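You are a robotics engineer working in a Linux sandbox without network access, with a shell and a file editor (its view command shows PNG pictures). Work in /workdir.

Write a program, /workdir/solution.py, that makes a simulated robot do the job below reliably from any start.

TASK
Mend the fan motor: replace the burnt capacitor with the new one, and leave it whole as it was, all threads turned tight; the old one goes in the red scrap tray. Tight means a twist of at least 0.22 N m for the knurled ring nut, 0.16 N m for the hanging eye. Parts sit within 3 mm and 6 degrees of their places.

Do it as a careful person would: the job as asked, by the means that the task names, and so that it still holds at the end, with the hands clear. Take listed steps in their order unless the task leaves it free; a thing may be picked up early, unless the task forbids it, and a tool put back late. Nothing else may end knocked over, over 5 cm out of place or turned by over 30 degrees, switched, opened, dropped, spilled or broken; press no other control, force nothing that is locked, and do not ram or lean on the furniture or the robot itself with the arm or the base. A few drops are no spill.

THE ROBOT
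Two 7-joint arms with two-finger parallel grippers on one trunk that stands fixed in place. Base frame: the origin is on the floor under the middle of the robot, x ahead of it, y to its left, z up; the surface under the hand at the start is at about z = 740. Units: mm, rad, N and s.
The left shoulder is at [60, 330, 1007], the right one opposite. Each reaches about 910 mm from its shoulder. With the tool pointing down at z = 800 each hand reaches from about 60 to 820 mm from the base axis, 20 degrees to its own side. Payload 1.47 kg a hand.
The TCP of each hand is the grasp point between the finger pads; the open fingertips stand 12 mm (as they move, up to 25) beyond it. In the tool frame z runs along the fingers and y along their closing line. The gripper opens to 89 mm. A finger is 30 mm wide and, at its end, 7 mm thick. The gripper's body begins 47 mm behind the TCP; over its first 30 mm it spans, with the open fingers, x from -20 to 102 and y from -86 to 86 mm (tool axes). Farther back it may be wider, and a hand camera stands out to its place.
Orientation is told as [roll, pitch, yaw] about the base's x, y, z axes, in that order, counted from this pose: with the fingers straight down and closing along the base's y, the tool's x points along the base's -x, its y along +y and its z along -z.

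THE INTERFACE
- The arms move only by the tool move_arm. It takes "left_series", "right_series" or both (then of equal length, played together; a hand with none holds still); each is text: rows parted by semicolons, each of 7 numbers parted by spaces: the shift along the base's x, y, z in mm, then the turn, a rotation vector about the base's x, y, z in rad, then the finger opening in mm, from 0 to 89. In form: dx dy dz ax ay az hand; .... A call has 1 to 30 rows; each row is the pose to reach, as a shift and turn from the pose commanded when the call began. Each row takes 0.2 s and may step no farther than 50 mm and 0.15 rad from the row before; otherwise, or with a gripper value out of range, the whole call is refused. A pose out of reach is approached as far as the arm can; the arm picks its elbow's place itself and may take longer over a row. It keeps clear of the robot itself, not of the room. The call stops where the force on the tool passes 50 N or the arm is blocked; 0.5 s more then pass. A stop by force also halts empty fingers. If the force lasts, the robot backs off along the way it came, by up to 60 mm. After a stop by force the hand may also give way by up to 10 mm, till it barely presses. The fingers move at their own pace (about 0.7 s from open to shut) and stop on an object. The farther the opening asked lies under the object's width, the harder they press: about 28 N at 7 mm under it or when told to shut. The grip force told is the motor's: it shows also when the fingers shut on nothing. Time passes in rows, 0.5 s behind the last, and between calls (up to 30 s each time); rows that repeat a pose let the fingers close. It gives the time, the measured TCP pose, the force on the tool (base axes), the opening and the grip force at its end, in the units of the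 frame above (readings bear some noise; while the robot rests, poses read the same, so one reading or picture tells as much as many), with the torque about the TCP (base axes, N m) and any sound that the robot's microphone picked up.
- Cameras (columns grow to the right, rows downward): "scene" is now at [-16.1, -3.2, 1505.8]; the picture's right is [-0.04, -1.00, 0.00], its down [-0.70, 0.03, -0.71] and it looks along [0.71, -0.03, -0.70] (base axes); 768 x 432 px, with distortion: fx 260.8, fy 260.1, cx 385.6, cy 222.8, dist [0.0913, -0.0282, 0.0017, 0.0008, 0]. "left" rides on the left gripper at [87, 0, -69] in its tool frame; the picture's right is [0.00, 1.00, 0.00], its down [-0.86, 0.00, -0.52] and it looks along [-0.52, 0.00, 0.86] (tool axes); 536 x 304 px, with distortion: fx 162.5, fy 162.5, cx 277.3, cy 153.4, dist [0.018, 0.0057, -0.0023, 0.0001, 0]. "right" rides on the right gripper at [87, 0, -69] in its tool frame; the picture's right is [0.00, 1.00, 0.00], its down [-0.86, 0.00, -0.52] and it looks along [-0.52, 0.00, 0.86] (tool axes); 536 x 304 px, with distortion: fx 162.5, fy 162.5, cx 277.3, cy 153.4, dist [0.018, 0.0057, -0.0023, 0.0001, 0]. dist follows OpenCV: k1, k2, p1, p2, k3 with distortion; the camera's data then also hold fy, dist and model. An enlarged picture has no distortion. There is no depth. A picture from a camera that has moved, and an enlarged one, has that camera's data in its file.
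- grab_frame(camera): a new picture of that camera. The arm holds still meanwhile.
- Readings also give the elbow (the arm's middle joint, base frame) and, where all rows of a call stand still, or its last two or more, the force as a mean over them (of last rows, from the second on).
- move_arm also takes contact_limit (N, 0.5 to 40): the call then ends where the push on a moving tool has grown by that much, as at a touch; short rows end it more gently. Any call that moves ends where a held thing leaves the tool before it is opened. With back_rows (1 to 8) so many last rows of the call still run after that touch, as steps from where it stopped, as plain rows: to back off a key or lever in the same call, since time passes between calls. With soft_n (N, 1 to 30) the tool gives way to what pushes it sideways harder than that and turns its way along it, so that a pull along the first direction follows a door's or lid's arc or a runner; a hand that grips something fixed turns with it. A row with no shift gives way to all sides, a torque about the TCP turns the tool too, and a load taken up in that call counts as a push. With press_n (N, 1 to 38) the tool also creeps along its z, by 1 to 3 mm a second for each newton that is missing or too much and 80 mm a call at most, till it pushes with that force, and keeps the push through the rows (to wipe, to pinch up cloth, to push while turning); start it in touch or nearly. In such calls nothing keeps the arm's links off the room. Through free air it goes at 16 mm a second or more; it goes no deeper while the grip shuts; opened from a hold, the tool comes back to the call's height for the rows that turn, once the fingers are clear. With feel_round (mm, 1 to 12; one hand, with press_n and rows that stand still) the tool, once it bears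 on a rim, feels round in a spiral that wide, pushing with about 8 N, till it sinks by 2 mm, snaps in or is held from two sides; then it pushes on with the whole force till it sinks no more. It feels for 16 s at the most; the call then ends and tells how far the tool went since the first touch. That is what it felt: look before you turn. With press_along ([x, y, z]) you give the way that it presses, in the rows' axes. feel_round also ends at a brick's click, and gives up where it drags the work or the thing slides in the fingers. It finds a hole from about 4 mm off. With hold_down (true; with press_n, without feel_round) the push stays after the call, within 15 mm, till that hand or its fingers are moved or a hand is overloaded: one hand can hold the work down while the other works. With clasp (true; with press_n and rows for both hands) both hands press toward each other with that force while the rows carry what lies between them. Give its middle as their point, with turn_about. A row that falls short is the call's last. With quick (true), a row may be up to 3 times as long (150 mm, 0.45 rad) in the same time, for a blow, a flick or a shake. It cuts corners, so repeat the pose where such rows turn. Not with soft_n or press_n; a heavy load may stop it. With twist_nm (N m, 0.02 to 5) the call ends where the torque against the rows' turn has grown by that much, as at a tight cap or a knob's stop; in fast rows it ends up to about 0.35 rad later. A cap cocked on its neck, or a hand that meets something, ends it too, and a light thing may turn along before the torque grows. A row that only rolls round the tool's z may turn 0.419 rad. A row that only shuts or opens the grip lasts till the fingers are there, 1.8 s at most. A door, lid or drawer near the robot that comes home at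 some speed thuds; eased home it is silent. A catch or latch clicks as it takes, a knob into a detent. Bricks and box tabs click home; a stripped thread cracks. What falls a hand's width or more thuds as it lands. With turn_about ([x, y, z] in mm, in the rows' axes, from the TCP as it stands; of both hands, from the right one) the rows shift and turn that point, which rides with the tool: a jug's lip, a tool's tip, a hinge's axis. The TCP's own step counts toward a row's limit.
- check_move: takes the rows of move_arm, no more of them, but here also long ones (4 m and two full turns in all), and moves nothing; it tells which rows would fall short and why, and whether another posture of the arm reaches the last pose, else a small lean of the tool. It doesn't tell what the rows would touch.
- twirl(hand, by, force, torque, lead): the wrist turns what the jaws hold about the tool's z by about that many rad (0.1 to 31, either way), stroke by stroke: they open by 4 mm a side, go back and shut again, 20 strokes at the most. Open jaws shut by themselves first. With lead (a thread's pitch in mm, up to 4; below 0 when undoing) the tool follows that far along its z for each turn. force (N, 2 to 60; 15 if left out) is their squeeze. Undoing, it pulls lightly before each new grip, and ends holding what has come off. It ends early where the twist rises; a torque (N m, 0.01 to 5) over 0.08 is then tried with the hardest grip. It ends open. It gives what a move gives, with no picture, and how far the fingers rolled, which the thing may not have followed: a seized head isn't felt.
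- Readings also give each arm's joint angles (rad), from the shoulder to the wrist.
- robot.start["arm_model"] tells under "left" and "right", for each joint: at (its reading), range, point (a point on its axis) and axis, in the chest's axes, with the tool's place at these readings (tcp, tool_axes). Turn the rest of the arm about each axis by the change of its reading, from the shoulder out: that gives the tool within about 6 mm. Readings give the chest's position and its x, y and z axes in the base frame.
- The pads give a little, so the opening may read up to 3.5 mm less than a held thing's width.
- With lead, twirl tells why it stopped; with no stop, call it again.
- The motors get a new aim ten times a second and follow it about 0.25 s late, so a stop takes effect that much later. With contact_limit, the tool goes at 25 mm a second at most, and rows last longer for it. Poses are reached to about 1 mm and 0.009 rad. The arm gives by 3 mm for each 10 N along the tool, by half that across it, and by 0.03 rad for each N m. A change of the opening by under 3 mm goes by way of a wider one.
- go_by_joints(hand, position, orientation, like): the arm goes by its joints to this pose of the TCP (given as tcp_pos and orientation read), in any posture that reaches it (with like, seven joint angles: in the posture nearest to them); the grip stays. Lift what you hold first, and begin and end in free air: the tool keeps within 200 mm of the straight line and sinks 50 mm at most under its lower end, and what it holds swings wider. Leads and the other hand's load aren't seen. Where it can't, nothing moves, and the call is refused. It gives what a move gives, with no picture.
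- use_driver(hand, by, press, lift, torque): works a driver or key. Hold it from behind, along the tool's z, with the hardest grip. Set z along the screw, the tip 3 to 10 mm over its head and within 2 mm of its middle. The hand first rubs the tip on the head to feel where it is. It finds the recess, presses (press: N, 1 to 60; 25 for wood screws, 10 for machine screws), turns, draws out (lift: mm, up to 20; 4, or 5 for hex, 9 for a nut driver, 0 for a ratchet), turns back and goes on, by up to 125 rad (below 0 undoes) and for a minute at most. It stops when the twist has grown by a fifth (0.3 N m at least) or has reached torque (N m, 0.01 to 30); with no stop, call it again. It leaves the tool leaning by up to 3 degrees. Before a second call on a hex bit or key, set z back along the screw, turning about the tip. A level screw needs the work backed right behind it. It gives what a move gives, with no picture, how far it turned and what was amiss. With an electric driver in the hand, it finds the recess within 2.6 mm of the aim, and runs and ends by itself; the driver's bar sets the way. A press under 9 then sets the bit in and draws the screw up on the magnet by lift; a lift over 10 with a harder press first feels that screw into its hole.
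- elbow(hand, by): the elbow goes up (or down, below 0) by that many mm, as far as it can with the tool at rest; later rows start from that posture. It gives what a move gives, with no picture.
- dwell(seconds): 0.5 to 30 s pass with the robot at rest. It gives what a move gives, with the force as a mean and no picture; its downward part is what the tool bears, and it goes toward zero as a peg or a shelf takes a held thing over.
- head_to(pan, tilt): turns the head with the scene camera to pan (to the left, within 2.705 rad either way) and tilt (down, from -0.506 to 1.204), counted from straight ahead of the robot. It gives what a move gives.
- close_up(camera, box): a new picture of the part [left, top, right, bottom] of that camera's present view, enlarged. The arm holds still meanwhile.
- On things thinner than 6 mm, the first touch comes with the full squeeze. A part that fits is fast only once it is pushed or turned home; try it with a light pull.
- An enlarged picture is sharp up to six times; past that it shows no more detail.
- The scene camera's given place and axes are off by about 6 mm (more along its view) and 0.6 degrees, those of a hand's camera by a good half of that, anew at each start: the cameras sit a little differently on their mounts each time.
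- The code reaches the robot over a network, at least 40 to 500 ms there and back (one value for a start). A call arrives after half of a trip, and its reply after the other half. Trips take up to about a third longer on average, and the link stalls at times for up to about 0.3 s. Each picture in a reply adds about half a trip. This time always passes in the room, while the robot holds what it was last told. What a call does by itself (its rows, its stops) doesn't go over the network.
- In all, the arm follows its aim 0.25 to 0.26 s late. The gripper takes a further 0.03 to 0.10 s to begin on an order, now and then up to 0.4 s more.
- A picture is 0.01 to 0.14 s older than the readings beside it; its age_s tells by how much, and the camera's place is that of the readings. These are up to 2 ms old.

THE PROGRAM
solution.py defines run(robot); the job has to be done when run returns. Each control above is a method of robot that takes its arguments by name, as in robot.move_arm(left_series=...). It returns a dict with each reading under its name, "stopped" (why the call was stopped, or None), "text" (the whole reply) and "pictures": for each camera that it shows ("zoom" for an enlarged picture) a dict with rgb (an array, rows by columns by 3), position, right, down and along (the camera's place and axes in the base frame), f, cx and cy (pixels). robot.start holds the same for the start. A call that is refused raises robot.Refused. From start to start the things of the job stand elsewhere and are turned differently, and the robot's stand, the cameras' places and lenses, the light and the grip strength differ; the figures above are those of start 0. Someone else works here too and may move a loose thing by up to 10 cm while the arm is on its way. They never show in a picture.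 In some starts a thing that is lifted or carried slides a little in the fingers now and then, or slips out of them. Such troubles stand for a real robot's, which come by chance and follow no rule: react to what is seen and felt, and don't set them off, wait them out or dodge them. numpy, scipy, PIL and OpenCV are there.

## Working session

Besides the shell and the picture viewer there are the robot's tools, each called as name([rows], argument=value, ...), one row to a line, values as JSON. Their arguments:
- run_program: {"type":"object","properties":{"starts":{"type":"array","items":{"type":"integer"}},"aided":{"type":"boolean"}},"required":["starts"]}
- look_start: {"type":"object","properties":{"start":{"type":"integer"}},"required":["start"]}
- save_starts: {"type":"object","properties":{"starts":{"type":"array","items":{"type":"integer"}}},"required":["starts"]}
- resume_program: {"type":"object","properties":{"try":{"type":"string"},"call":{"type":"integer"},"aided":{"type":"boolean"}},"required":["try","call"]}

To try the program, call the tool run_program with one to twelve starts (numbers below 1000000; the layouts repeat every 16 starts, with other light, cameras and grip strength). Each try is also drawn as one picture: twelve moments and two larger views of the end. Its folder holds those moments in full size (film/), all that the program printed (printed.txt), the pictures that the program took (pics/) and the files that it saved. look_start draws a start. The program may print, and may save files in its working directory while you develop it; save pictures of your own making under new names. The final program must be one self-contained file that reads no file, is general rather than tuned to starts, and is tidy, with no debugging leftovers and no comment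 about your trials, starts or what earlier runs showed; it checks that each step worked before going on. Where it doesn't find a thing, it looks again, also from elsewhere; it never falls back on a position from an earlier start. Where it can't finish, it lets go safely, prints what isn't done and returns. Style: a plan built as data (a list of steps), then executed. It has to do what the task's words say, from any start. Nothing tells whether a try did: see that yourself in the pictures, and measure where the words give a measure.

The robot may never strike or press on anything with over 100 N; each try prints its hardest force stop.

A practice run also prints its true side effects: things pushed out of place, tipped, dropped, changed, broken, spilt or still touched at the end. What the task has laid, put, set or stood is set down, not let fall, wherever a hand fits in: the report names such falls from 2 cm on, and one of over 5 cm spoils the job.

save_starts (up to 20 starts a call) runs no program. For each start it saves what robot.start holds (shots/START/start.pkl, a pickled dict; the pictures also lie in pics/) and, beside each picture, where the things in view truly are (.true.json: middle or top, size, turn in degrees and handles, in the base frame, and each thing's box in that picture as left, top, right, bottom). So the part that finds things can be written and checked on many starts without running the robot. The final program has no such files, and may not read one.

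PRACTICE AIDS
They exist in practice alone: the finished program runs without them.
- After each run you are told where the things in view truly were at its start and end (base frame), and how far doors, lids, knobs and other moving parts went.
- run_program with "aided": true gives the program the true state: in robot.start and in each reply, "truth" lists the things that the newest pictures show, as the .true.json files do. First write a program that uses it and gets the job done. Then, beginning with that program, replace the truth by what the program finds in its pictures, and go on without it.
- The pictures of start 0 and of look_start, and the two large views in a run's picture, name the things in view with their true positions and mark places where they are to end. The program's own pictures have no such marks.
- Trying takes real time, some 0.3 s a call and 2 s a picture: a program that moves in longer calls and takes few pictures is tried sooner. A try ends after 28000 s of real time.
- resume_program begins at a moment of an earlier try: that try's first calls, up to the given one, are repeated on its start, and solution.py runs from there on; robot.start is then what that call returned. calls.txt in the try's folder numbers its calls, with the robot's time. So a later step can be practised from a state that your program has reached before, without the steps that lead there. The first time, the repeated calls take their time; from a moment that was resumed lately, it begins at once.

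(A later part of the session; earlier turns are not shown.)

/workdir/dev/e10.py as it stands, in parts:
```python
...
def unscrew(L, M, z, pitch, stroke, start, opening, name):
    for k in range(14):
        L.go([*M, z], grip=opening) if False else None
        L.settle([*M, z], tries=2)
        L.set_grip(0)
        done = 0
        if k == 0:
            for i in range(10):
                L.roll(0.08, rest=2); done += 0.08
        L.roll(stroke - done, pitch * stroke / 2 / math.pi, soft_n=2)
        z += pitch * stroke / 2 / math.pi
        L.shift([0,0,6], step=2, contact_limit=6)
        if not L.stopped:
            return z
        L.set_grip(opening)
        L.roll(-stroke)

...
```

```bash
cd /workdir; ls runs/013_start1; cat > dev/short.py <<'EOF'
import sys,re
# compact view of a log: short.py file from to
f=sys.argv[1]; a=int(sys.argv[2]) if len(sys.argv)>2 else 0; b=int(sys.argv[3]) if len(sys.argv)>3 else 10**9
n=0
for l in open(f):
    m=re.match(r'(\d+) ',l)
    if m: n=int(m.group(1))
    if a<=n<=b:
        l=l.rstrip().replace(', ',',').replace("'",'').replace('contact_limit','cl').replace('changed by as much as was asked','cl')
        l=re.sub(r' o=\[([^,]*),([^,]*),([^\]]*)\]',lambda m:' yaw=%.2f'%float(m.group(3))+('' if abs(float(m.group(1)))+abs(float(m.group(2)))<0.02 else ' tilt=%s,%s'%(m.group(1),m.group(2))),l)
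        l=re.sub(r' T=\[[^,]*,[^,]*,([^\]]*)\]',r' Tz=\1',l)
        l=re.sub(r'F=\[([^\]]*)\]',lambda m:'F='+','.join('%.0f'%float(v) for v in m.group(1).split(',')),l)
        print(l[:260])
EOF
python3 dev/short.py runs/013_start1/log.txt 22 42;  python3 dev/short.py runs/013_start1/log.txt | tail -75 | cut -c1-170
```

```text
calls.txt
film
film.png
log.txt
pics
printed.txt
records.pkl
solution.py
22 t=45.4 l [11: -0.3 -0.5 -0.3 0.0054 -0.0012 1.4 89] p=[570.0,149.6,975.5] yaw=-1.28 F=-0,0,0 Tz=-0.01 op=88.9 j7=2.19
23 close_up  {camera: left,box: [200,73,390,181]}
24 close_up  {camera: left,box: [251,136,361,199]}
25 grab_frame  {camera: left}
26 t=49.1 l [13: 15 0.2 -0.25 0.0006 0.001 -1.72 55] p=[585.4,151.4,975.0] yaw=-3.00 F=2,1,0 Tz=0.03 op=55.0 j7=0.49
27 t=52.4 l [13: 14.6 -1.4 0 -0.0002 0.0032 -1.71 55] p=[599.3,148.8,974.3] yaw=1.57 F=0,-0,0 Tz=0.01 op=55.0 j7=-1.18
28 t=53.4 l [2: 0.7 1.2 -36.3 -0.005 0 0 55] p=[600.6,150.0,940.0] yaw=1.57 F=0,-0,1 Tz=-0.03 op=55.0 j7=-1.18
29 t=54.2 l [1: -0.48 0 -1.6 0.0024 -0.0016 -0 55] p=[600.3,149.9,938.2] yaw=1.57 F=0,-0,1 Tz=0.0 op=55.0 j7=-1.18
30 t=55.4 l [1: 0 0 0 0 0 0 0] p=[599.9,149.9,938.1] yaw=1.57 F=-1,0,1 Tz=0.05 op=8.2 j7=-1.18
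31 t=56.6 l [3: 0 0 0 0 0 0.08 0] p=[599.9,149.9,938.1] yaw=1.64 F=0,0,-0 Tz=-0.28 op=8.2 j7=-1.11
32 t=57.8 l [3: 0 0 0 0 0 0.08 0] p=[599.9,149.9,938.1] yaw=1.72 F=0,-0,-0 Tz=-0.22 op=8.2 j7=-1.03
33 t=59.0 l [3: 0 0 0 0 0 0.08 0] p=[599.9,149.9,938.1] yaw=1.80 F=0,0,0 Tz=-0.2 op=8.2 j7=-0.96
34 t=60.2 l [3: 0 0 0 0 0 0.08 0] p=[599.9,149.9,938.1] yaw=1.88 F=-0,-3,2 Tz=-0.14 op=8.2 j7=-0.88
35 t=61.5 l [3: 0 0 0 0 0 0.08 0] p=[599.8,149.9,938.2] yaw=1.96 F=-1,-1,4 Tz=-0.11 op=8.2 j7=-0.80
36 t=62.7 l [3: 0 0 0 0 0 0.08 0] p=[599.8,149.9,938.2] yaw=2.05 F=-1,-1,3 Tz=-0.02 op=8.2 j7=-0.71
37 t=63.9 l [3: 0 0 0 0 0 0.08 0] p=[599.8,149.9,938.2] yaw=2.13 F=-0,-2,2 Tz=-0.05 op=8.2 j7=-0.64
38 t=65.1 l [3: 0 0 0 0 0 0.08 0] p=[599.8,149.9,938.2] yaw=2.21 F=-0,-3,3 Tz=-0.03 op=8.2 j7=-0.56
39 t=66.3 l [3: 0 0 0 0 0 0.08 0] p=[599.8,149.9,938.2] yaw=2.29 F=-0,-0,3 Tz=-0.08 op=8.2 j7=-0.48
40 t=67.5 l [3: 0 0 0 0 0 0.08 0] p=[599.8,149.9,938.2] yaw=2.37 F=0,-2,2 Tz=-0.03 op=8.2 j7=-0.41
41 t=69.5 l [6: 0 0 0.625 0 0 2.34 0]{soft_n: 2} p=[599.8,149.9,938.7] yaw=-1.57 F=0,-1,0 Tz=-0.01 op=8.2 j7=1.86
42 t=70.7 l [3: 0 0 6 0 0 0 0]{cl: 6} p=[599.8,149.9,938.7] yaw=-1.58 F=1,-0,-1 Tz=0.03 op=8.2 j7=1.86 STOP row 3 cl; the c
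102 close_up  {camera: left,box: [197,137,357,227]}
   # hanging eye [600.0,150.0,925.0] -91.0 0
103 t=159.6 l [1: 0 0 0 0 0 0 55] p=[600.1,150.0,942.2] yaw=1.55 F=-0,-1,0 Tz=0.02 op=55.2 j7=-1.20
104 t=161.8 l [8: 0 0 0 0 0 3.14 55] p=[599.6,149.0,942.1] yaw=-1.59 F=0,0,-0 Tz=-0.03 op=55.2 j7=1.84
105 t=162.6 l [1: 0.32 0.8 -0.16 0.0047 -0.0033 -0 55] p=[600.2,149.8,942.5] yaw=-1.59 F=1,0,0 Tz=0.01 op=55.2 j7=1.85
106 t=163.8 l [1: 0 0 0 0 0 0 0] p=[600.0,149.7,942.4] yaw=-1.59 F=-0,0,0 Tz=0.01 op=8.4 j7=1.85
107 t=166.6 l [11: 0 0 0 0 0 -3.14 0]{press_n: 4,soft_n: 2,twist_nm: 0.1} p=[600.2,150.1,941.8] yaw=1.54 F=-2,1,4 Tz=0.04 op=8.4 j7=-1.20
108 t=168.1 l [3: 0 0 5 0 0 0 0]{cl: 5} p=[600.1,150.1,941.8] yaw=1.54 F=1,0,0 Tz=0.01 op=8.4 j7=-1.20 STOP row 3 cl; the c
109 close_up  {camera: left,box: [197,137,357,228]}
   # hanging eye [600.0,150.0,924.0] 88.0 0
110 t=169.5 l [1: 0 0 0 0 0 0 55] p=[599.4,150.4,941.7] yaw=1.55 F=0,1,0 Tz=-0.03 op=54.7 j7=-1.19
111 t=171.7 l [8: 0 0 0 0 0 3.14 55] p=[600.4,150.3,942.0] yaw=-1.59 F=0,0,-0 Tz=-0.01 op=54.7 j7=1.85
112 t=172.9 l [1: 0 0 0 0 0 0 0] p=[600.2,150.3,942.0] yaw=-1.59 F=-1,-0,-0 Tz=-0.02 op=8.7 j7=1.85
113 t=175.7 l [11: 0 0 0 0 0 -3.14 0]{press_n: 4,soft_n: 2,twist_nm: 0.1} p=[600.1,149.4,941.4] yaw=1.54 F=-2,0,4 Tz=0.05 op=8.7 j7=-1.20
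114 t=177.3 l [1: 0 0 0 0 0 0 55] p=[600.0,149.5,941.4] yaw=1.54 F=-1,-1,-0 Tz=0.03 op=55.1 j7=-1.21
115 t=179.5 l [8: 0 0 0 0 0 3.14 55] p=[600.1,149.8,938.8] yaw=-1.59 F=-1,-1,-1 Tz=0.02 op=55.1 j7=1.85
116 t=180.3 l [1: -0.08 0.16 2.08 0.0001 0.0056 -0 55] p=[600.3,150.6,939.5] yaw=-1.59 F=-0,0,0 Tz=0.02 op=55.1 j7=1.84
117 t=181.2 l [1: -0.24 -0.48 1.52 -0 -0.0016 0.0032 55] p=[600.0,149.5,941.6] yaw=-1.59 F=-1,-1,0 Tz=0.01 op=55.1 j7=1.84
118 t=182.4 l [1: 0 0 0 0 0 0 0] p=[600.0,149.5,941.7] yaw=-1.59 F=-0,0,-0 Tz=-0.02 op=8.5 j7=1.85
119 t=185.3 l [11: 0 0 0 0 0 -3.14 0]{press_n: 4,soft_n: 2,twist_nm: 0.1} p=[599.8,150.3,941.0] yaw=1.55 F=2,-0,4 Tz=0.02 op=8.5 j7=-1.19
120 t=186.9 l [1: 0 0 0 0 0 0 55] p=[599.7,150.3,940.9] yaw=1.54 F=0,-1,-0 Tz=0.01 op=54.7 j7=-1.20
121 t=189.1 l [8: 0 0 0 0 0 3.14 55] p=[599.0,149.4,938.4] yaw=-1.59 F=1,0,-0 Tz=0.01 op=54.7 j7=1.85
122 t=189.9 l [1: 0.8 0.48 2.08 -0.0016 0 0 55] p=[599.1,150.0,940.6] yaw=-1.59 F=-1,0,-1 Tz=-0.05 op=54.7 j7=1.85
123 t=190.7 l [1: 0.72 0 0.32 -0.0016 0.0016 0.0032 55] p=[600.1,149.8,940.3] yaw=-1.59 F=0,-0,0 Tz=0.01 op=54.7 j7=1.85
124 t=191.9 l [1: 0 0 0 0 0 0 0] p=[600.1,149.8,940.7] yaw=-1.58 F=-0,-1,2 Tz=-0.03 op=8.5 j7=1.85
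125 t=194.8 l [11: 0 0 0 0 0 -3.14 0]{press_n: 4,soft_n: 2,twist_nm: 0.1} p=[600.1,149.9,940.1] yaw=1.55 F=-2,1,4 Tz=0.07 op=8.5 j7=-1.19
126 t=196.5 l [1: 0 0 0 0 0 0 55] p=[600.1,150.0,940.0] yaw=1.55 F=-0,-0,0 Tz=0.0 op=54.8 j7=-1.19
127 t=198.9 l [8: 0 0 0 0 0 3.14 55] p=[599.5,150.5,937.5] yaw=-1.58 F=0,-1,-0 Tz=-0.01 op=54.8 j7=1.85
128 t=199.7 l [1: 0.4 -0.4 2.08 -0.0016 -0.0016 0 55] p=[599.7,150.3,939.7] yaw=-1.59 F=0,0,1 Tz=0.01 op=54.8 j7=1.85
129 t=201.1 l [1: 0 0 0 0 0 0 0] p=[600.1,150.7,939.6] yaw=-1.59 F=1,-0,0 Tz=-0.01 op=8.3 j7=1.84
130 t=203.9 l [11: 0 0 0 0 0 -3.14 0]{press_n: 4,soft_n: 2,twist_nm: 0.1} p=[599.9,148.9,939.1] yaw=1.55 F=-1,-2,4 Tz=-0.04 op=8.3 j7=-1.18
131 t=205.6 l [1: 0 0 0 0 0 0 55] p=[599.8,149.0,939.0] yaw=1.55 F=-1,0,-1 Tz=-0.02 op=54.6 j7=-1.18
132 t=207.8 l [8: 0 0 0 0 0 3.14 55] p=[600.2,150.7,935.4] yaw=-1.58 F=-0,0,-1 Tz=0.0 op=54.6 j7=1.84
133 t=208.7 l [1: -0.16 -0.56 2.96 0.0096 0.0031 0 55] p=[599.7,150.0,939.1] yaw=-1.59 F=0,0,0 Tz=-0.01 op=54.6 j7=1.85
134 t=210.1 l [1: 0 0 0 0 0 0 0] p=[599.9,149.7,939.2] yaw=-1.59 F=-0,-0,1 Tz=-0.02 op=8.3 j7=1.85
135 t=212.9 l [11: 0 0 0 0 0 -3.14 0]{press_n: 4,soft_n: 2,twist_nm: 0.1} p=[599.9,150.1,938.4] yaw=1.55 F=-1,0,3 Tz=0.03 op=8.3 j7=-1.18
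136 t=214.1 l [1: 0 0 0 0 0 0 55] p=[599.4,150.1,935.9] yaw=1.56 F=-0,1,0 Tz=0.01 op=55.2 j7=-1.18
137 t=216.3 l [8: 0 0 0 0 0 3.14 55] p=[600.1,151.1,936.2] yaw=-1.58 F=0,0,-0 Tz=0.03 op=55.2 j7=1.85
138 t=217.1 l [1: -0.08 -0.88 1.76 0.0008 -0.0032 -0 55] p=[599.9,149.6,938.5] yaw=-1.59 F=0,-0,-0 Tz=-0.01 op=55.2 j7=1.85
139 t=218.3 l [1: 0 0 0 0 0 0 0] p=[600.0,149.7,938.2] yaw=-1.59 F=2,-0,-0 Tz=-0.03 op=8.4 j7=1.85
140 t=221.2 l [11: 0 0 0 0 0 -3.14 0]{press_n: 4,soft_n: 2,twist_nm: 0.1} p=[600.0,150.2,937.5] yaw=1.82 F=0,1,0 Tz=-0.15 op=8.4 j7=-0.93 STOP row 11 the torque grew by t
141 close_up  {camera: left,box: [197,137,357,227]}
   # hanging eye [600.0,150.0,920.0] 104.0 0
142 t=222.8 l [4: 0 0 0 0 0 -0.06 0] p=[600.0,150.2,937.5] yaw=1.77 F=0,0,-0 Tz=0.18 op=8.4 j7=-0.98
143 t=224.2 l [4: 0 0 0 0 0 -0.06 0] p=[600.0,150.2,937.5] yaw=1.71 F=-0,0,-1 Tz=0.28 op=8.4 j7=-1.03
144 t=225.6 l [4: 0 0 0 0 0 -0.06 0] p=[600.0,150.2,937.5] yaw=1.65 F=-1,-1,-0 Tz=0.27 op=8.4 j7=-1.09
145 t=227.1 l [4: 0 0 0 0 0 -0.06 0] p=[600.0,150.2,937.5] yaw=1.59 F=-0,-0,-0 Tz=0.22 op=8.4 j7=-1.15
146 t=228.4 l [4: 0 0 0 0 0 -0.06 0] p=[600.0,150.2,937.4] yaw=1.53 F=1,-0,0 Tz=0.22 op=8.4 j7=-1.20
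147 t=229.9 l [4: 0 0 0 0 0 -0.06 0] p=[600.1,150.3,937.5] yaw=1.49 F=0,0,0 Tz=0.82 op=9.5 j7=-1.25
148 t=231.3 l [4: 0 0 0 0 0 -0.06 0] p=[600.1,150.6,937.5] yaw=1.43 F=-1,-0,0 Tz=0.83 op=11.4 j7=-1.31
149 t=232.7 l [4: 0 0 0 0 0 -0.06 0] p=[600.5,150.9,937.6] yaw=1.37 F=-0,0,0 Tz=0.89 op=12.6 j7=-1.37
150 t=234.1 l [4: 0 0 0 0 0 -0.06 0] p=[600.6,151.2,937.7] yaw=1.31 F=0,2,0 Tz=0.89 op=14.5 j7=-1.42
151 t=235.5 l [4: 0 0 0 0 0 -0.06 0] p=[600.5,151.7,937.6] yaw=1.25 F=-0,3,-0 Tz=0.93 op=15.9 j7=-1.48
152 t=236.9 l [4: 0 0 0 0 0 -0.06 0] p=[600.7,152.2,937.6] yaw=1.19 F=-1,4,1 Tz=0.92 op=17.6 j7=-1.54
153 t=238.3 l [4: 0 0 0 0 0 -0.06 0] p=[601.0,152.7,937.9] yaw=1.13 F=1,5,2 Tz=0.94 op=19.2 j7=-1.59
154 t=239.8 l [4: 0 0 0 0 0 -0.06 0] p=[601.3,153.2,937.9] yaw=1.07 F=3,3,-1 Tz=0.93 op=20.8 j7=-1.65
155 t=241.2 l [4: 0 0 0 0 0 -0.06 0] p=[601.8,153.5,937.8] yaw=1.01 F=3,5,0 Tz=0.88 op=22.2 j7=-1.71
156 t=242.6 l [4: 0 0 0 0 0 -0.06 0] p=[602.3,153.9,937.8] yaw=0.95 F=5,5,0 Tz=0.92 op=23.7 j7=-1.76
157 t=244.0 l [4: 0 0 0 0 0 -0.06 0] p=[603.3,154.4,937.7] yaw=0.89 F=5,5,-0 Tz=0.9 op=24.8 j7=-1.83
158 t=245.4 l [4: 0 0 0 0 0 -0.06 0] p=[603.6,154.8,937.7] yaw=0.84 F=6,6,-0 Tz=0.87 op=26.4 j7=-1.88
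159 t=246.8 l [4: 0 0 0 0 0 -0.06 0] p=[604.5,155.2,937.7] yaw=0.78 F=7,5,0 Tz=0.89 op=27.1 j7=-1.94
160 t=248.2 l [4: 0 0 0 0 0 -0.06 0] p=[605.4,156.0,937.9] yaw=0.72 F=11,5,-1 Tz=0.88 op=27.6 j7=-2.00
161 t=249.6 l [4: 0 0 0 0 0 -0.06 0] p=[606.3,156.2,938.0] yaw=0.66 F=13,5,1 Tz=0.91 op=28.3 j7=-2.05
162 t=251.0 l [4: 0 0 0 0 0 -0.06 0] p=[607.4,156.7,937.9] yaw=0.60 F=15,5,0 Tz=0.88 op=29.3 j7=-2.11
163 t=252.5 l [4: 0 0 0 0 0 -0.06 0] p=[608.4,156.9,938.1] yaw=0.54 tilt=-0.003,-0.019 F=20,5,-0 Tz=0.87 op=29.6 j7=-2.16
164 t=253.9 l [4: 0 0 0 0 0 -0.06 0] p=[609.0,157.0,938.0] yaw=0.48 tilt=-0.004,-0.019 F=22,4,0 Tz=0.91 op=29.8 j7=-2.22
165 t=255.3 l [4: 0 0 0 0 0 -0.06 0] p=[610.5,156.9,938.1] yaw=0.42 tilt=-0.002,-0.024 F=26,2,-1 Tz=0.91 op=30.6 j7=-2.28
166 t=256.7 l [4: 0 0 0 0 0 -0.06 0] p=[611.3,156.7,937.9] yaw=0.36 tilt=-0.002,-0.023 F=28,2,-2 Tz=0.97 op=31.2 j7=-2.33
167 t=258.1 l [4: 0 0 0 0 0 -0.06 0] p=[612.4,156.3,938.0] yaw=0.30 tilt=-0.004,-0.023 F=30,1,-2 Tz=0.91 op=30.6 j7=-2.39
168 t=259.5 l [4: 0 0 0 0 0 -0.06 0] p=[613.5,155.8,938.3] yaw=0.24 tilt=-0.002,-0.03 F=35,-1,-2 Tz=1.01 op=31.1 j7=-2.45
169 t=260.9 l [4: 0 0 0 0 0 -0.06 0] p=[614.9,155.4,938.1] yaw=0.18 tilt=-0.002,-0.03 F=36,-0,-2 Tz=0.96 op=31.4 j7=-2.50
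170 t=262.4 l [4: 0 0 0 0 0 -0.06 0] p=[615.8,154.6,938.5] yaw=0.12 tilt=0.002,-0.031 F=38,-2,-3 Tz=0.94 op=31.2 j7=-2.56
171 t=263.6 l [4: 0 0 0 0 0 -0.06 0] p=[618.7,156.0,941.7] yaw=0.05 tilt=0.004,-0.038 F=7,1,-1 Tz=0.03 op=0.2 j7=-2.63 STOP row 4 passed its limit at 50 N (the readings
172 close_up  {camera: left,box: [197,136,357,226]}
   # hanging eye [600.0,150.0,920.0] 93.0 0
```

```bash
cd /workdir; cat src/10_motion.py; echo ------; cat dev/log.py; echo ------; cat dev/e10.py; echo -----; cat dev/short.py; ls runs | tail -30
```

```text
import math
import numpy as np
import cv2
from scipy.optimize import least_squares
from scipy.spatial.transform import Rotation

UP = np.array([0.0, 0.0, 1.0])
TOOL_DOWN = np.diag([-1.0, 1.0, -1.0])
SHUT = 0.0
ROLL_LIMIT = 2.9


class Trouble(Exception):
    """A step did not work out."""


class Slipped(Trouble):
    """The held part has left the fingers."""


def wrap(angle):
    return (angle + math.pi) % (2 * math.pi) - math.pi


def turn(vector):
    return Rotation.from_rotvec(vector).as_matrix()


def rot_z(angle):
    return turn([0.0, 0.0, angle])


def rot_y(angle):
    return turn([0.0, angle, 0.0])


def tool_axes(yaw, lean=0.0):
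    """Tool pointing down, turned by yaw; a positive lean raises the camera side."""
    return rot_z(yaw) @ rot_y(lean) @ TOOL_DOWN


def fingertip(opening):
    """How far the fingertips stand beyond the TCP at an opening."""
    return float(np.interp(opening, [0, 10, 25, 40, 55, 70, 89], [24.3, 25.2, 25.3, 24.2, 22.1, 18.9, 12.5]))


class Hand:
    def __init__(self, robot, side):
        self.robot, self.side = robot, side
        self.sign = 1.0 if side == "left" else -1.0
        self.shoulder = np.array([60.0, 330.0 * self.sign, 1007.0])
        self.held_width = None
        self.read(robot.start)
        self.grip = min(self.opening, 89.0)

    def read(self, reply):
        side = self.side
        self.pos = np.array(reply[side + "_tcp_pos"], float)
        self.axes = Rotation.from_euler("xyz", reply[side + "_orientation"]).as_matrix() @ TOOL_DOWN
        self.yaw = math.atan2(-self.axes[0, 1], self.axes[1, 1])
        self.opening = reply[side + "_opening"]
        self.force = np.array(reply[side + "_wrist_force"], float)
        self.torque = np.array(reply[side + "_ft_torque"], float)
        self.joints = np.array(reply[side + "_joint angles"], float)
        self.stopped = reply["stopped"]
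        self.heard = str(reply.get("heard", ""))

    def series(self, rows):
        return {self.side + "_series": "; ".join(" ".join(f"{v:.4f}" for v in row) for row in rows)}

    def play(self, rows, **options):
        self.read(self.robot.move_arm(**self.series([[*row, self.grip] for row in rows]), **options))

    def shift(self, delta, step=40.0, rest=0, **options):
        delta = np.asarray(delta, float)
        count = min(max(1, math.ceil(np.linalg.norm(delta) / step)), 30 - rest)
        rows = [[*(delta * k / count), 0, 0, 0] for k in range(1, count + 1)]
        self.play(rows + rows[-1:] * rest, **options)

    def roll(self, angle, rise=0.0, step=0.41, rest=0, **options):
        count = min(max(1, math.ceil(abs(angle) / step)), 30 - rest)
        rows = [[0, 0, rise * k / count, 0, 0, angle * k / count] for k in range(1, count + 1)]
        self.play(rows + rows[-1:] * rest, **options)

    def set_grip(self, opening):
        self.grip = opening
        self.play([[0] * 6])

    def roll_at(self, pos, swing):
        """Expected angle of the last joint after a move to pos with a change of yaw."""
        here, there = self.pos - self.shoulder, np.asarray(pos) - self.shoulder
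        bearing = wrap(math.atan2(there[1], there[0]) - math.atan2(here[1], here[0]))
        return self.joints[6] + self.sign * (swing - bearing)

    def go(self, pos, yaw=None, lean=0.0, grip=None, step=45.0):
        pos = np.asarray(pos, float)
        if grip is not None:
            self.grip = grip
        swing = 0.0 if yaw is None else wrap(yaw - self.yaw)
        swing = min((swing + k * 2 * math.pi for k in (-1, 0, 1)), key=lambda s: abs(self.roll_at(pos, s) + 0.25))
        goal = tool_axes(self.yaw + swing, lean)
        for left in range(math.ceil(abs(swing) / 3.0 + 1e-6), 0, -1):
            part = swing / left
            swing -= part
            tilt = Rotation.from_matrix(rot_z(-part - swing) @ goal @ self.axes.T).as_rotvec() / left
            delta = (pos - self.pos) / left
            count = max(1, math.ceil(np.linalg.norm(delta) / step), math.ceil(math.hypot(part, np.linalg.norm(tilt)) / 0.14))
            self.play([[*(delta * t), *Rotation.from_matrix(rot_z(part * t) @ turn(tilt * t)).as_rotvec()]
                       for t in np.arange(1, count + 1) / count])
        if self.stopped or np.linalg.norm(pos - self.pos) > 12:
            raise Trouble(f"{self.side} hand fell short of {np.round(pos)} {self.pos} {self.stopped}")

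    def settle(self, pos, yaw=None, lean=0.0, within=0.5, tries=3):
        goal = tool_axes(self.yaw if yaw is None else yaw, lean)
        for _ in range(tries):
            error = np.asarray(pos, float) - self.pos
            twist = Rotation.from_matrix(goal @ self.axes.T).as_rotvec()
            if max(np.abs(error[:2]).max(), abs(error[2]) / 1.5) < within and np.abs(twist).max() < 0.012:
                break
            self.play([[*(0.8 * error), *(0.8 * twist)]])
------

import pickle, traceback
class Logged:
    """Dev harness: logs every call to a file."""
    def __init__(self, robot):
        self._r = robot; self.start = robot.start; self.Refused = robot.Refused
        self._f = open('log.txt', 'w'); self._n = 0; self.truth = {}; self.records = []; self.last = robot.start
        self._note(robot.start)
    def _note(self, r):
        for t in r.get('truth', []) or []: self.truth[t['name']] = t
    def say(self, *a):
        print('   #', *a, file=self._f, flush=True)
    def __getattr__(self, name):
        fn = getattr(self._r, name)
        def call(**kw):
            self._n += 1
            try: r = fn(**kw)
            except Exception as e:
                print(self._n, name, 'REFUSED', e, file=self._f, flush=True); raise
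            s = 'right' if ('right_series' in kw or kw.get('hand') == 'right') else 'left'
            k2 = {k: v for k, v in kw.items() if not k.endswith('_series')}
            rows = kw.get(s + '_series', '').split(';')
            last = ' '.join(f'{float(v):.3g}' for v in rows[-1].split())
            if s + '_tcp_pos' in r:
                self.last = r
                print(f"{self._n} t={r['time']} {s[0]} {name if name != 'move_arm' else ''}[{len(rows)}: {last}]{k2 or ''} p={r[s+'_tcp_pos']} o={r[s+'_orientation']} F={r[s+'_wrist_force']} T={r[s+'_ft_torque']} op={r[s+'_opening']} j7={r[s+'_joint angles'][6]:.2f}",
                      ('STOP ' + r['stopped'][:90].replace('(left hand): ', '').replace('stopped in ', '').replace('the force on the tool ', '')[:48]) if r['stopped'] else '',
                      [l[:160] for l in r['text'].split('\n') if not l.startswith(('left', 'right', 'chest', 'head', 'time', 'stop'))] or '', file=self._f, flush=True)
            else:
                print(self._n, name, last, k2, r['text'][:200] if name == 'check_move' else '', file=self._f, flush=True)
            if r.get('pictures'):
                self._note(r)
                for key, p in r['pictures'].items():
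                    self.records.append(dict(n=self._n, tag=getattr(self, 'tag', ''), camera=kw.get('camera'), pic={k: v for k, v in p.items()}, truth=r.get('truth'),
                        state={k: v for k, v in self.last.items() if k.startswith(('left', 'right', 'time'))}))
            return r
        return call
    tag = ''
    def close(self):
        self._f.close()
        for rec in self.records:
            rec['pic']['png'] = cv2.imencode('.png', rec['pic'].pop('rgb'))[1]
        pickle.dump(self.records, open('records.pkl', 'wb'))

_run = run
def run(robot):
    global LOG
    LOG = Logged(robot)
    try:
        _run(LOG)
    except Exception:
        LOG.say(traceback.format_exc()); print(traceback.format_exc()[-300:])
    finally:
        LOG.close()
------

def hz(H, P, w=90, tag=''):
    Rm = H.axes
    d = Rm.T @ (np.array(P) - H.pos) - [87, 0, -69]
    z = d @ [-0.517, 0, 0.856]
    u, v = 277.3 + 162.5 * d[1] / z, 153.4 + 162.5 * (d @ [-0.856, 0, -0.517]) / z
    h = w * 304 / 536
    u = np.clip(u, w/2, 536 - w/2); v = np.clip(v, h/2, 304 - h/2)
    LOG.tag = tag
    r = H.robot.close_up(camera=H.side, box=[int(u - w / 2), int(v - h / 2), int(u + w / 2), int(v + h / 2)])
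    return r

def tr(name):
    t = LOG.truth[name]; LOG.say(name, t['centre'], t['yaw'], t['tilt']); return t

def unscrew(L, M, z, pitch, stroke, start, opening, name):
    for k in range(14):
        L.go([*M, z], grip=opening) if False else None
        L.settle([*M, z], tries=2)
        L.set_grip(0)
        done = 0
        if k == 0:
            for i in range(10):
                L.roll(0.08, rest=2); done += 0.08
        L.roll(stroke - done, pitch * stroke / 2 / math.pi, soft_n=2)
        z += pitch * stroke / 2 / math.pi
        L.shift([0,0,6], step=2, contact_limit=6)
        if not L.stopped:
            return z
        L.set_grip(opening)
        L.roll(-stroke)

def screw(L, M, pitch, stroke, opening, name, strip):
    for k in range(14):
        y0 = L.yaw
        L.roll(-stroke, step=0.3, press_n=4, soft_n=2, twist_nm=0.1)
        if L.stopped: break
        if k < 2:
            L.shift([0,0,5], step=2, contact_limit=5)
            hz(L, L.pos - [0,0,30], 160, 'screwing ' + name); tr(name)
            if not L.stopped: raise Trouble('not caught')
        z = L.pos[2]
        L.set_grip(opening)
        L.roll(stroke)
        L.settle([*M, z], tries=2)
        L.set_grip(0)
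    hz(L, L.pos - [0,0,30], 160, 'seated ' + name); tr(name)
    if L.joints[6] < -1.5:
        z = L.pos[2]
        L.set_grip(opening); L.roll(math.pi); L.settle([*M, z], tries=2); L.set_grip(0)
    for i in range(30):
        L.roll(-0.06, rest=3)
        if abs(L.torque[2]) > strip or 'crack' in L.heard: break
    hz(L, L.pos - [0,0,30], 160, 'tight ' + name); tr(name)

def run(robot):
    L, R = Hand(robot, 'left'), Hand(robot, 'right')
    M = np.array(robot.truth['canopy']['centre'][:2])
    mode = {(600,150): 0, (600,200): 1, (650,250): 2, (700,100): 3}[tuple(M)]
    R.go([300, -480, 1150]); L.go([300, 520, 1150])
    LOG.tag = 'scene'; robot.grab_frame(camera='scene')
    L.go([*(M - [100, 0]), 1050], yaw=0.5)
    for yaw, lean, off, z in [(0.5, 0, [-30, 0], 975), (2.0, 0, [-30, 0], 975), (3.0, 0.4, [-90, 20], 990), (3.6, 0, [-30, 0], 975), (5.0, 0, [-30, 0], 975)]:
        L.go([*(M + off), z], yaw, lean, grip=89)
        hz(L, [*M, 810], 190, 'calib')
        hz(L, [*M, 915], 110, 'eye on')
    LOG.tag = 'wide'; robot.grab_frame(camera='left')
    L.go([*M, 975], math.pi/2, grip=55)
    L.go([*M, 938], step=20)
    z = unscrew(L, M, 938, 1.25, math.pi, 0, 55, 'hanging eye')
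    L.shift([0,0,18], step=6)
    hz(L, L.pos - [0,0,20], 150, 'held eye'); tr('hanging eye')
    if mode in (0, 3):
        L.settle([*M, L.pos[2]])
        L.shift([0,0,-30], step=2, contact_limit=4)
        hz(L, L.pos - [0,0,20], 150, 'held eye'); tr('hanging eye')
        screw(L, M, 1.25, math.pi, 55, 'hanging eye', 1.5 if mode == 0 else 0.3)
        return
    P = M + [-130, 170]
    L.go([*P, 965], 1.0); L.go([*P, 800]); L.shift([0,0,-30], step=3, contact_limit=4); L.set_grip(50)
    L.go([*P, 850]); hz(L, [*P, 765], 100, 'table eye'); L.go([*P, 850], 2.6); hz(L, [*P, 765], 100, 'table eye'); tr('hanging eye')
    L.go([*P, 950]); L.go([*M, 950], 0.1, grip=52)
    hz(L, [*M, 890], 90, 'nut on')
    L.go([*M, 903.5], step=20)
    L.roll(-2.8 - L.joints[6])
    z = unscrew(L, M, 903.5, 1.5, 5.6, 0, 52, 'knurled ring nut')
    L.shift([0,0,25], step=6)
    hz(L, L.pos - [0,0,20], 150, 'held nut'); tr('knurled ring nut')
    L.settle([*M, L.pos[2]])
    L.shift([0,0,-40], step=2, contact_limit=4)
    hz(L, L.pos - [0,0,20], 150, 'held nut'); tr('knurled ring nut')
    screw(L, M, 1.5, 5.6, 52, 'knurled ring nut', 1.5 if mode == 1 else 0.35)
-----
import sys,re
# compact view of a log: short.py file from to
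f=sys.argv[1]; a=int(sys.argv[2]) if len(sys.argv)>2 else 0; b=int(sys.argv[3]) if len(sys.argv)>3 else 10**9
n=0
for l in open(f):
    m=re.match(r'(\d+) ',l)
    if m: n=int(m.group(1))
    if a<=n<=b:
        l=l.rstrip().replace(', ',',').replace("'",'').replace('contact_limit','cl').replace('changed by as much as was asked','cl')
        l=re.sub(r' o=\[([^,]*),([^,]*),([^\]]*)\]',lambda m:' yaw=%.2f'%float(m.group(3))+('' if abs(float(m.group(1)))+abs(float(m.group(2)))<0.02 else ' tilt=%s,%s'%(m.group(1),m.group(2))),l)
        l=re.sub(r' T=\[[^,]*,[^,]*,([^\]]*)\]',r' Tz=\1',l)
        l=re.sub(r'F=\[([^\]]*)\]',lambda m:'F='+','.join('%.0f'%float(v) for v in m.group(1).split(',')),l)
        print(l[:260])
002_start0
003_start0
004_start0
005_start0
006_start0
007_start0
008_start0
009_start0
010_start0
011_start0
012_start0
012_start1
012_start10
012_start11
012_start2
012_start3
012_start4
012_start5
012_start6
012_start7
012_start8
012_start9
013_start1
013_start3
013_start5
013_start6
```

```bash
cd /workdir; python3 dev/short.py runs/013_start3/log.txt | tail -45 | cut -c1-220
```

```text
27 t=53.6 l [13: 15.9 0 0.6 0.0049 -0.0013 -1.71 55] p=[700.4,99.8,975.2] yaw=1.57 F=-0,0,-0 Tz=0.02 op=54.6 j7=-1.20
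28 t=54.6 l [2: -0.4 0.2 -37.2 -0.002 0.005 -0 55] p=[699.2,100.0,939.2] yaw=1.57 F=1,0,-0 Tz=0.0 op=54.6 j7=-1.21
29 t=55.5 l [1: 0.64 0 -0.96 -0.0032 -0.0016 0 55] p=[700.4,99.9,937.6] yaw=1.57 F=1,0,0 Tz=0.01 op=54.6 j7=-1.22
30 t=56.7 l [1: 0 0 0 0 0 0 0] p=[700.0,100.1,937.3] yaw=1.57 F=-2,0,-1 Tz=-0.02 op=8.3 j7=-1.22
31 t=58.0 l [3: 0 0 0 0 0 0.08 0] p=[700.0,100.1,937.3] yaw=1.64 F=-4,1,-0 Tz=-0.27 op=8.3 j7=-1.15
32 t=59.3 l [3: 0 0 0 0 0 0.08 0] p=[700.0,100.2,937.3] yaw=1.72 F=-4,2,1 Tz=-0.26 op=8.3 j7=-1.08
33 t=60.5 l [3: 0 0 0 0 0 0.08 0] p=[699.9,100.1,937.3] yaw=1.81 F=-4,1,1 Tz=-0.2 op=8.3 j7=-0.99
34 t=61.8 l [3: 0 0 0 0 0 0.08 0] p=[699.9,100.1,937.4] yaw=1.88 F=-4,0,0 Tz=-0.15 op=8.3 j7=-0.92
35 t=63.0 l [3: 0 0 0 0 0 0.08 0] p=[699.9,100.1,937.4] yaw=1.97 F=-5,1,0 Tz=-0.12 op=8.3 j7=-0.84
36 t=64.2 l [3: 0 0 0 0 0 0.08 0] p=[699.9,100.1,937.4] yaw=2.04 F=-9,2,1 Tz=-0.03 op=8.3 j7=-0.77
37 t=65.5 l [3: 0 0 0 0 0 0.08 0] p=[699.9,100.1,937.4] yaw=2.13 F=-8,2,1 Tz=-0.05 op=8.3 j7=-0.69
38 t=66.7 l [3: 0 0 0 0 0 0.08 0] p=[699.9,100.1,937.4] yaw=2.21 F=-8,2,0 Tz=-0.02 op=8.3 j7=-0.61
39 t=68.0 l [3: 0 0 0 0 0 0.08 0] p=[699.9,100.0,937.4] yaw=2.29 F=-10,2,2 Tz=-0.04 op=8.3 j7=-0.53
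40 t=69.2 l [3: 0 0 0 0 0 0.08 0] p=[699.9,100.1,937.6] yaw=2.37 F=-5,0,2 Tz=-0.03 op=8.3 j7=-0.46
41 t=71.2 l [6: 0 0 0.625 0 0 2.34 0]{soft_n: 2} p=[700.0,99.6,938.0] yaw=-1.57 F=0,-2,0 Tz=-0.03 op=8.3 j7=1.79
42 t=72.6 l [3: 0 0 6 0 0 0 0]{cl: 6} p=[700.0,99.6,938.0] yaw=-1.57 F=-0,-1,-0 Tz=0.03 op=8.3 j7=1.79 STOP row 3 cl; the c
43 t=74.1 l [1: 0 0 0 0 0 0 55] p=[699.2,99.8,938.4] yaw=-1.57 F=0,-0,-1 Tz=0.0 op=54.6 j7=1.79
44 t=76.3 l [8: 0 0 0 0 0 -3.14 55] p=[699.9,100.1,937.6] yaw=1.56 F=-1,-0,0 Tz=-0.03 op=54.6 j7=-1.20
45 t=77.1 l [1: 0.08 -0.08 0.82 0.0016 -0.004 -0 55] p=[700.2,100.3,939.4] yaw=1.57 F=-0,-0,0 Tz=-0.02 op=54.6 j7=-1.20
46 t=78.0 l [1: -0.16 -0.24 -0.62 0.0016 0.0024 -0.004 55] p=[699.8,99.2,938.3] yaw=1.57 F=1,0,-1 Tz=-0.01 op=54.6 j7=-1.20
47 t=79.2 l [1: 0 0 0 0 0 0 0] p=[700.0,99.2,938.6] yaw=1.57 F=-0,-1,0 Tz=0.0 op=8.6 j7=-1.20
48 t=81.7 l [8: 0 0 0.625 0 0 3.14 0]{soft_n: 2} p=[700.1,100.5,939.0] yaw=-1.57 F=0,2,-1 Tz=0.01 op=8.6 j7=1.81
49 t=82.9 l [3: 0 0 6 0 0 0 0]{cl: 6} p=[700.2,100.5,939.0] yaw=-1.57 F=-3,2,-5 Tz=-0.03 op=8.6 j7=1.81
50 t=84.2 l [3: 0 0 18 0 0 0 0] p=[700.3,100.4,939.1] yaw=-1.57 tilt=-0.012,0.009 F=6,-0,-24 Tz=-0.01 op=8.6 j7=1.81
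51 close_up  {camera: left,box: [202,149,352,234]}
   # hanging eye [700.0,100.0,922.0] -90.0 0
52 t=87.1 l [15: 0 0 -30 0 0 0 0]{cl: 4} p=[700.3,100.4,939.1] yaw=-1.57 F=-4,5,0 Tz=0.01 op=8.6 j7=1.81 STOP row 10 cl; the
53 close_up  {camera: left,box: [202,149,352,234]}
   # hanging eye [700.0,100.0,922.0] -90.0 0
54 t=90.1 l [11: 0 0 0 0 0 -3.14 0]{press_n: 4,soft_n: 2,twist_nm: 0.1} p=[699.7,99.2,938.3] yaw=1.56 F=1,-0,4 Tz=0.02 op=8.6 j7=-1.18
55 t=91.3 l [3: 0 0 5 0 0 0 0]{cl: 5} p=[699.7,99.2,938.3] yaw=1.56 F=2,-2,-0 Tz=-0.05 op=8.6 j7=-1.18
56 close_up  {camera: left,box: [197,137,357,228]}
   # hanging eye [700.0,100.0,921.0] 90.0 0
   # Traceback (most recent call last):
  File "solution.py",line 262,in run
    _run(LOG)
    ~~~~^^^^^
  File "solution.py",line 197,in run
    screw(L,M,1.25,math.pi,55,hanging eye,1.5 if mode == 0 else 0.3)
    ~~~~~^^^^^^^^^^^^^^^^^^^^^^^^^^^^^^^^^^^^^^^^^^^^^^^^^^^^^^^^^^^^^^^^^^^
  File "solution.py",line 161,in screw
    if not L.stopped: raise Trouble(not caught)
                      ^^^^^^^^^^^^^^^^^^^^^^^^^^^
<run_path>.Trouble: not caught
```

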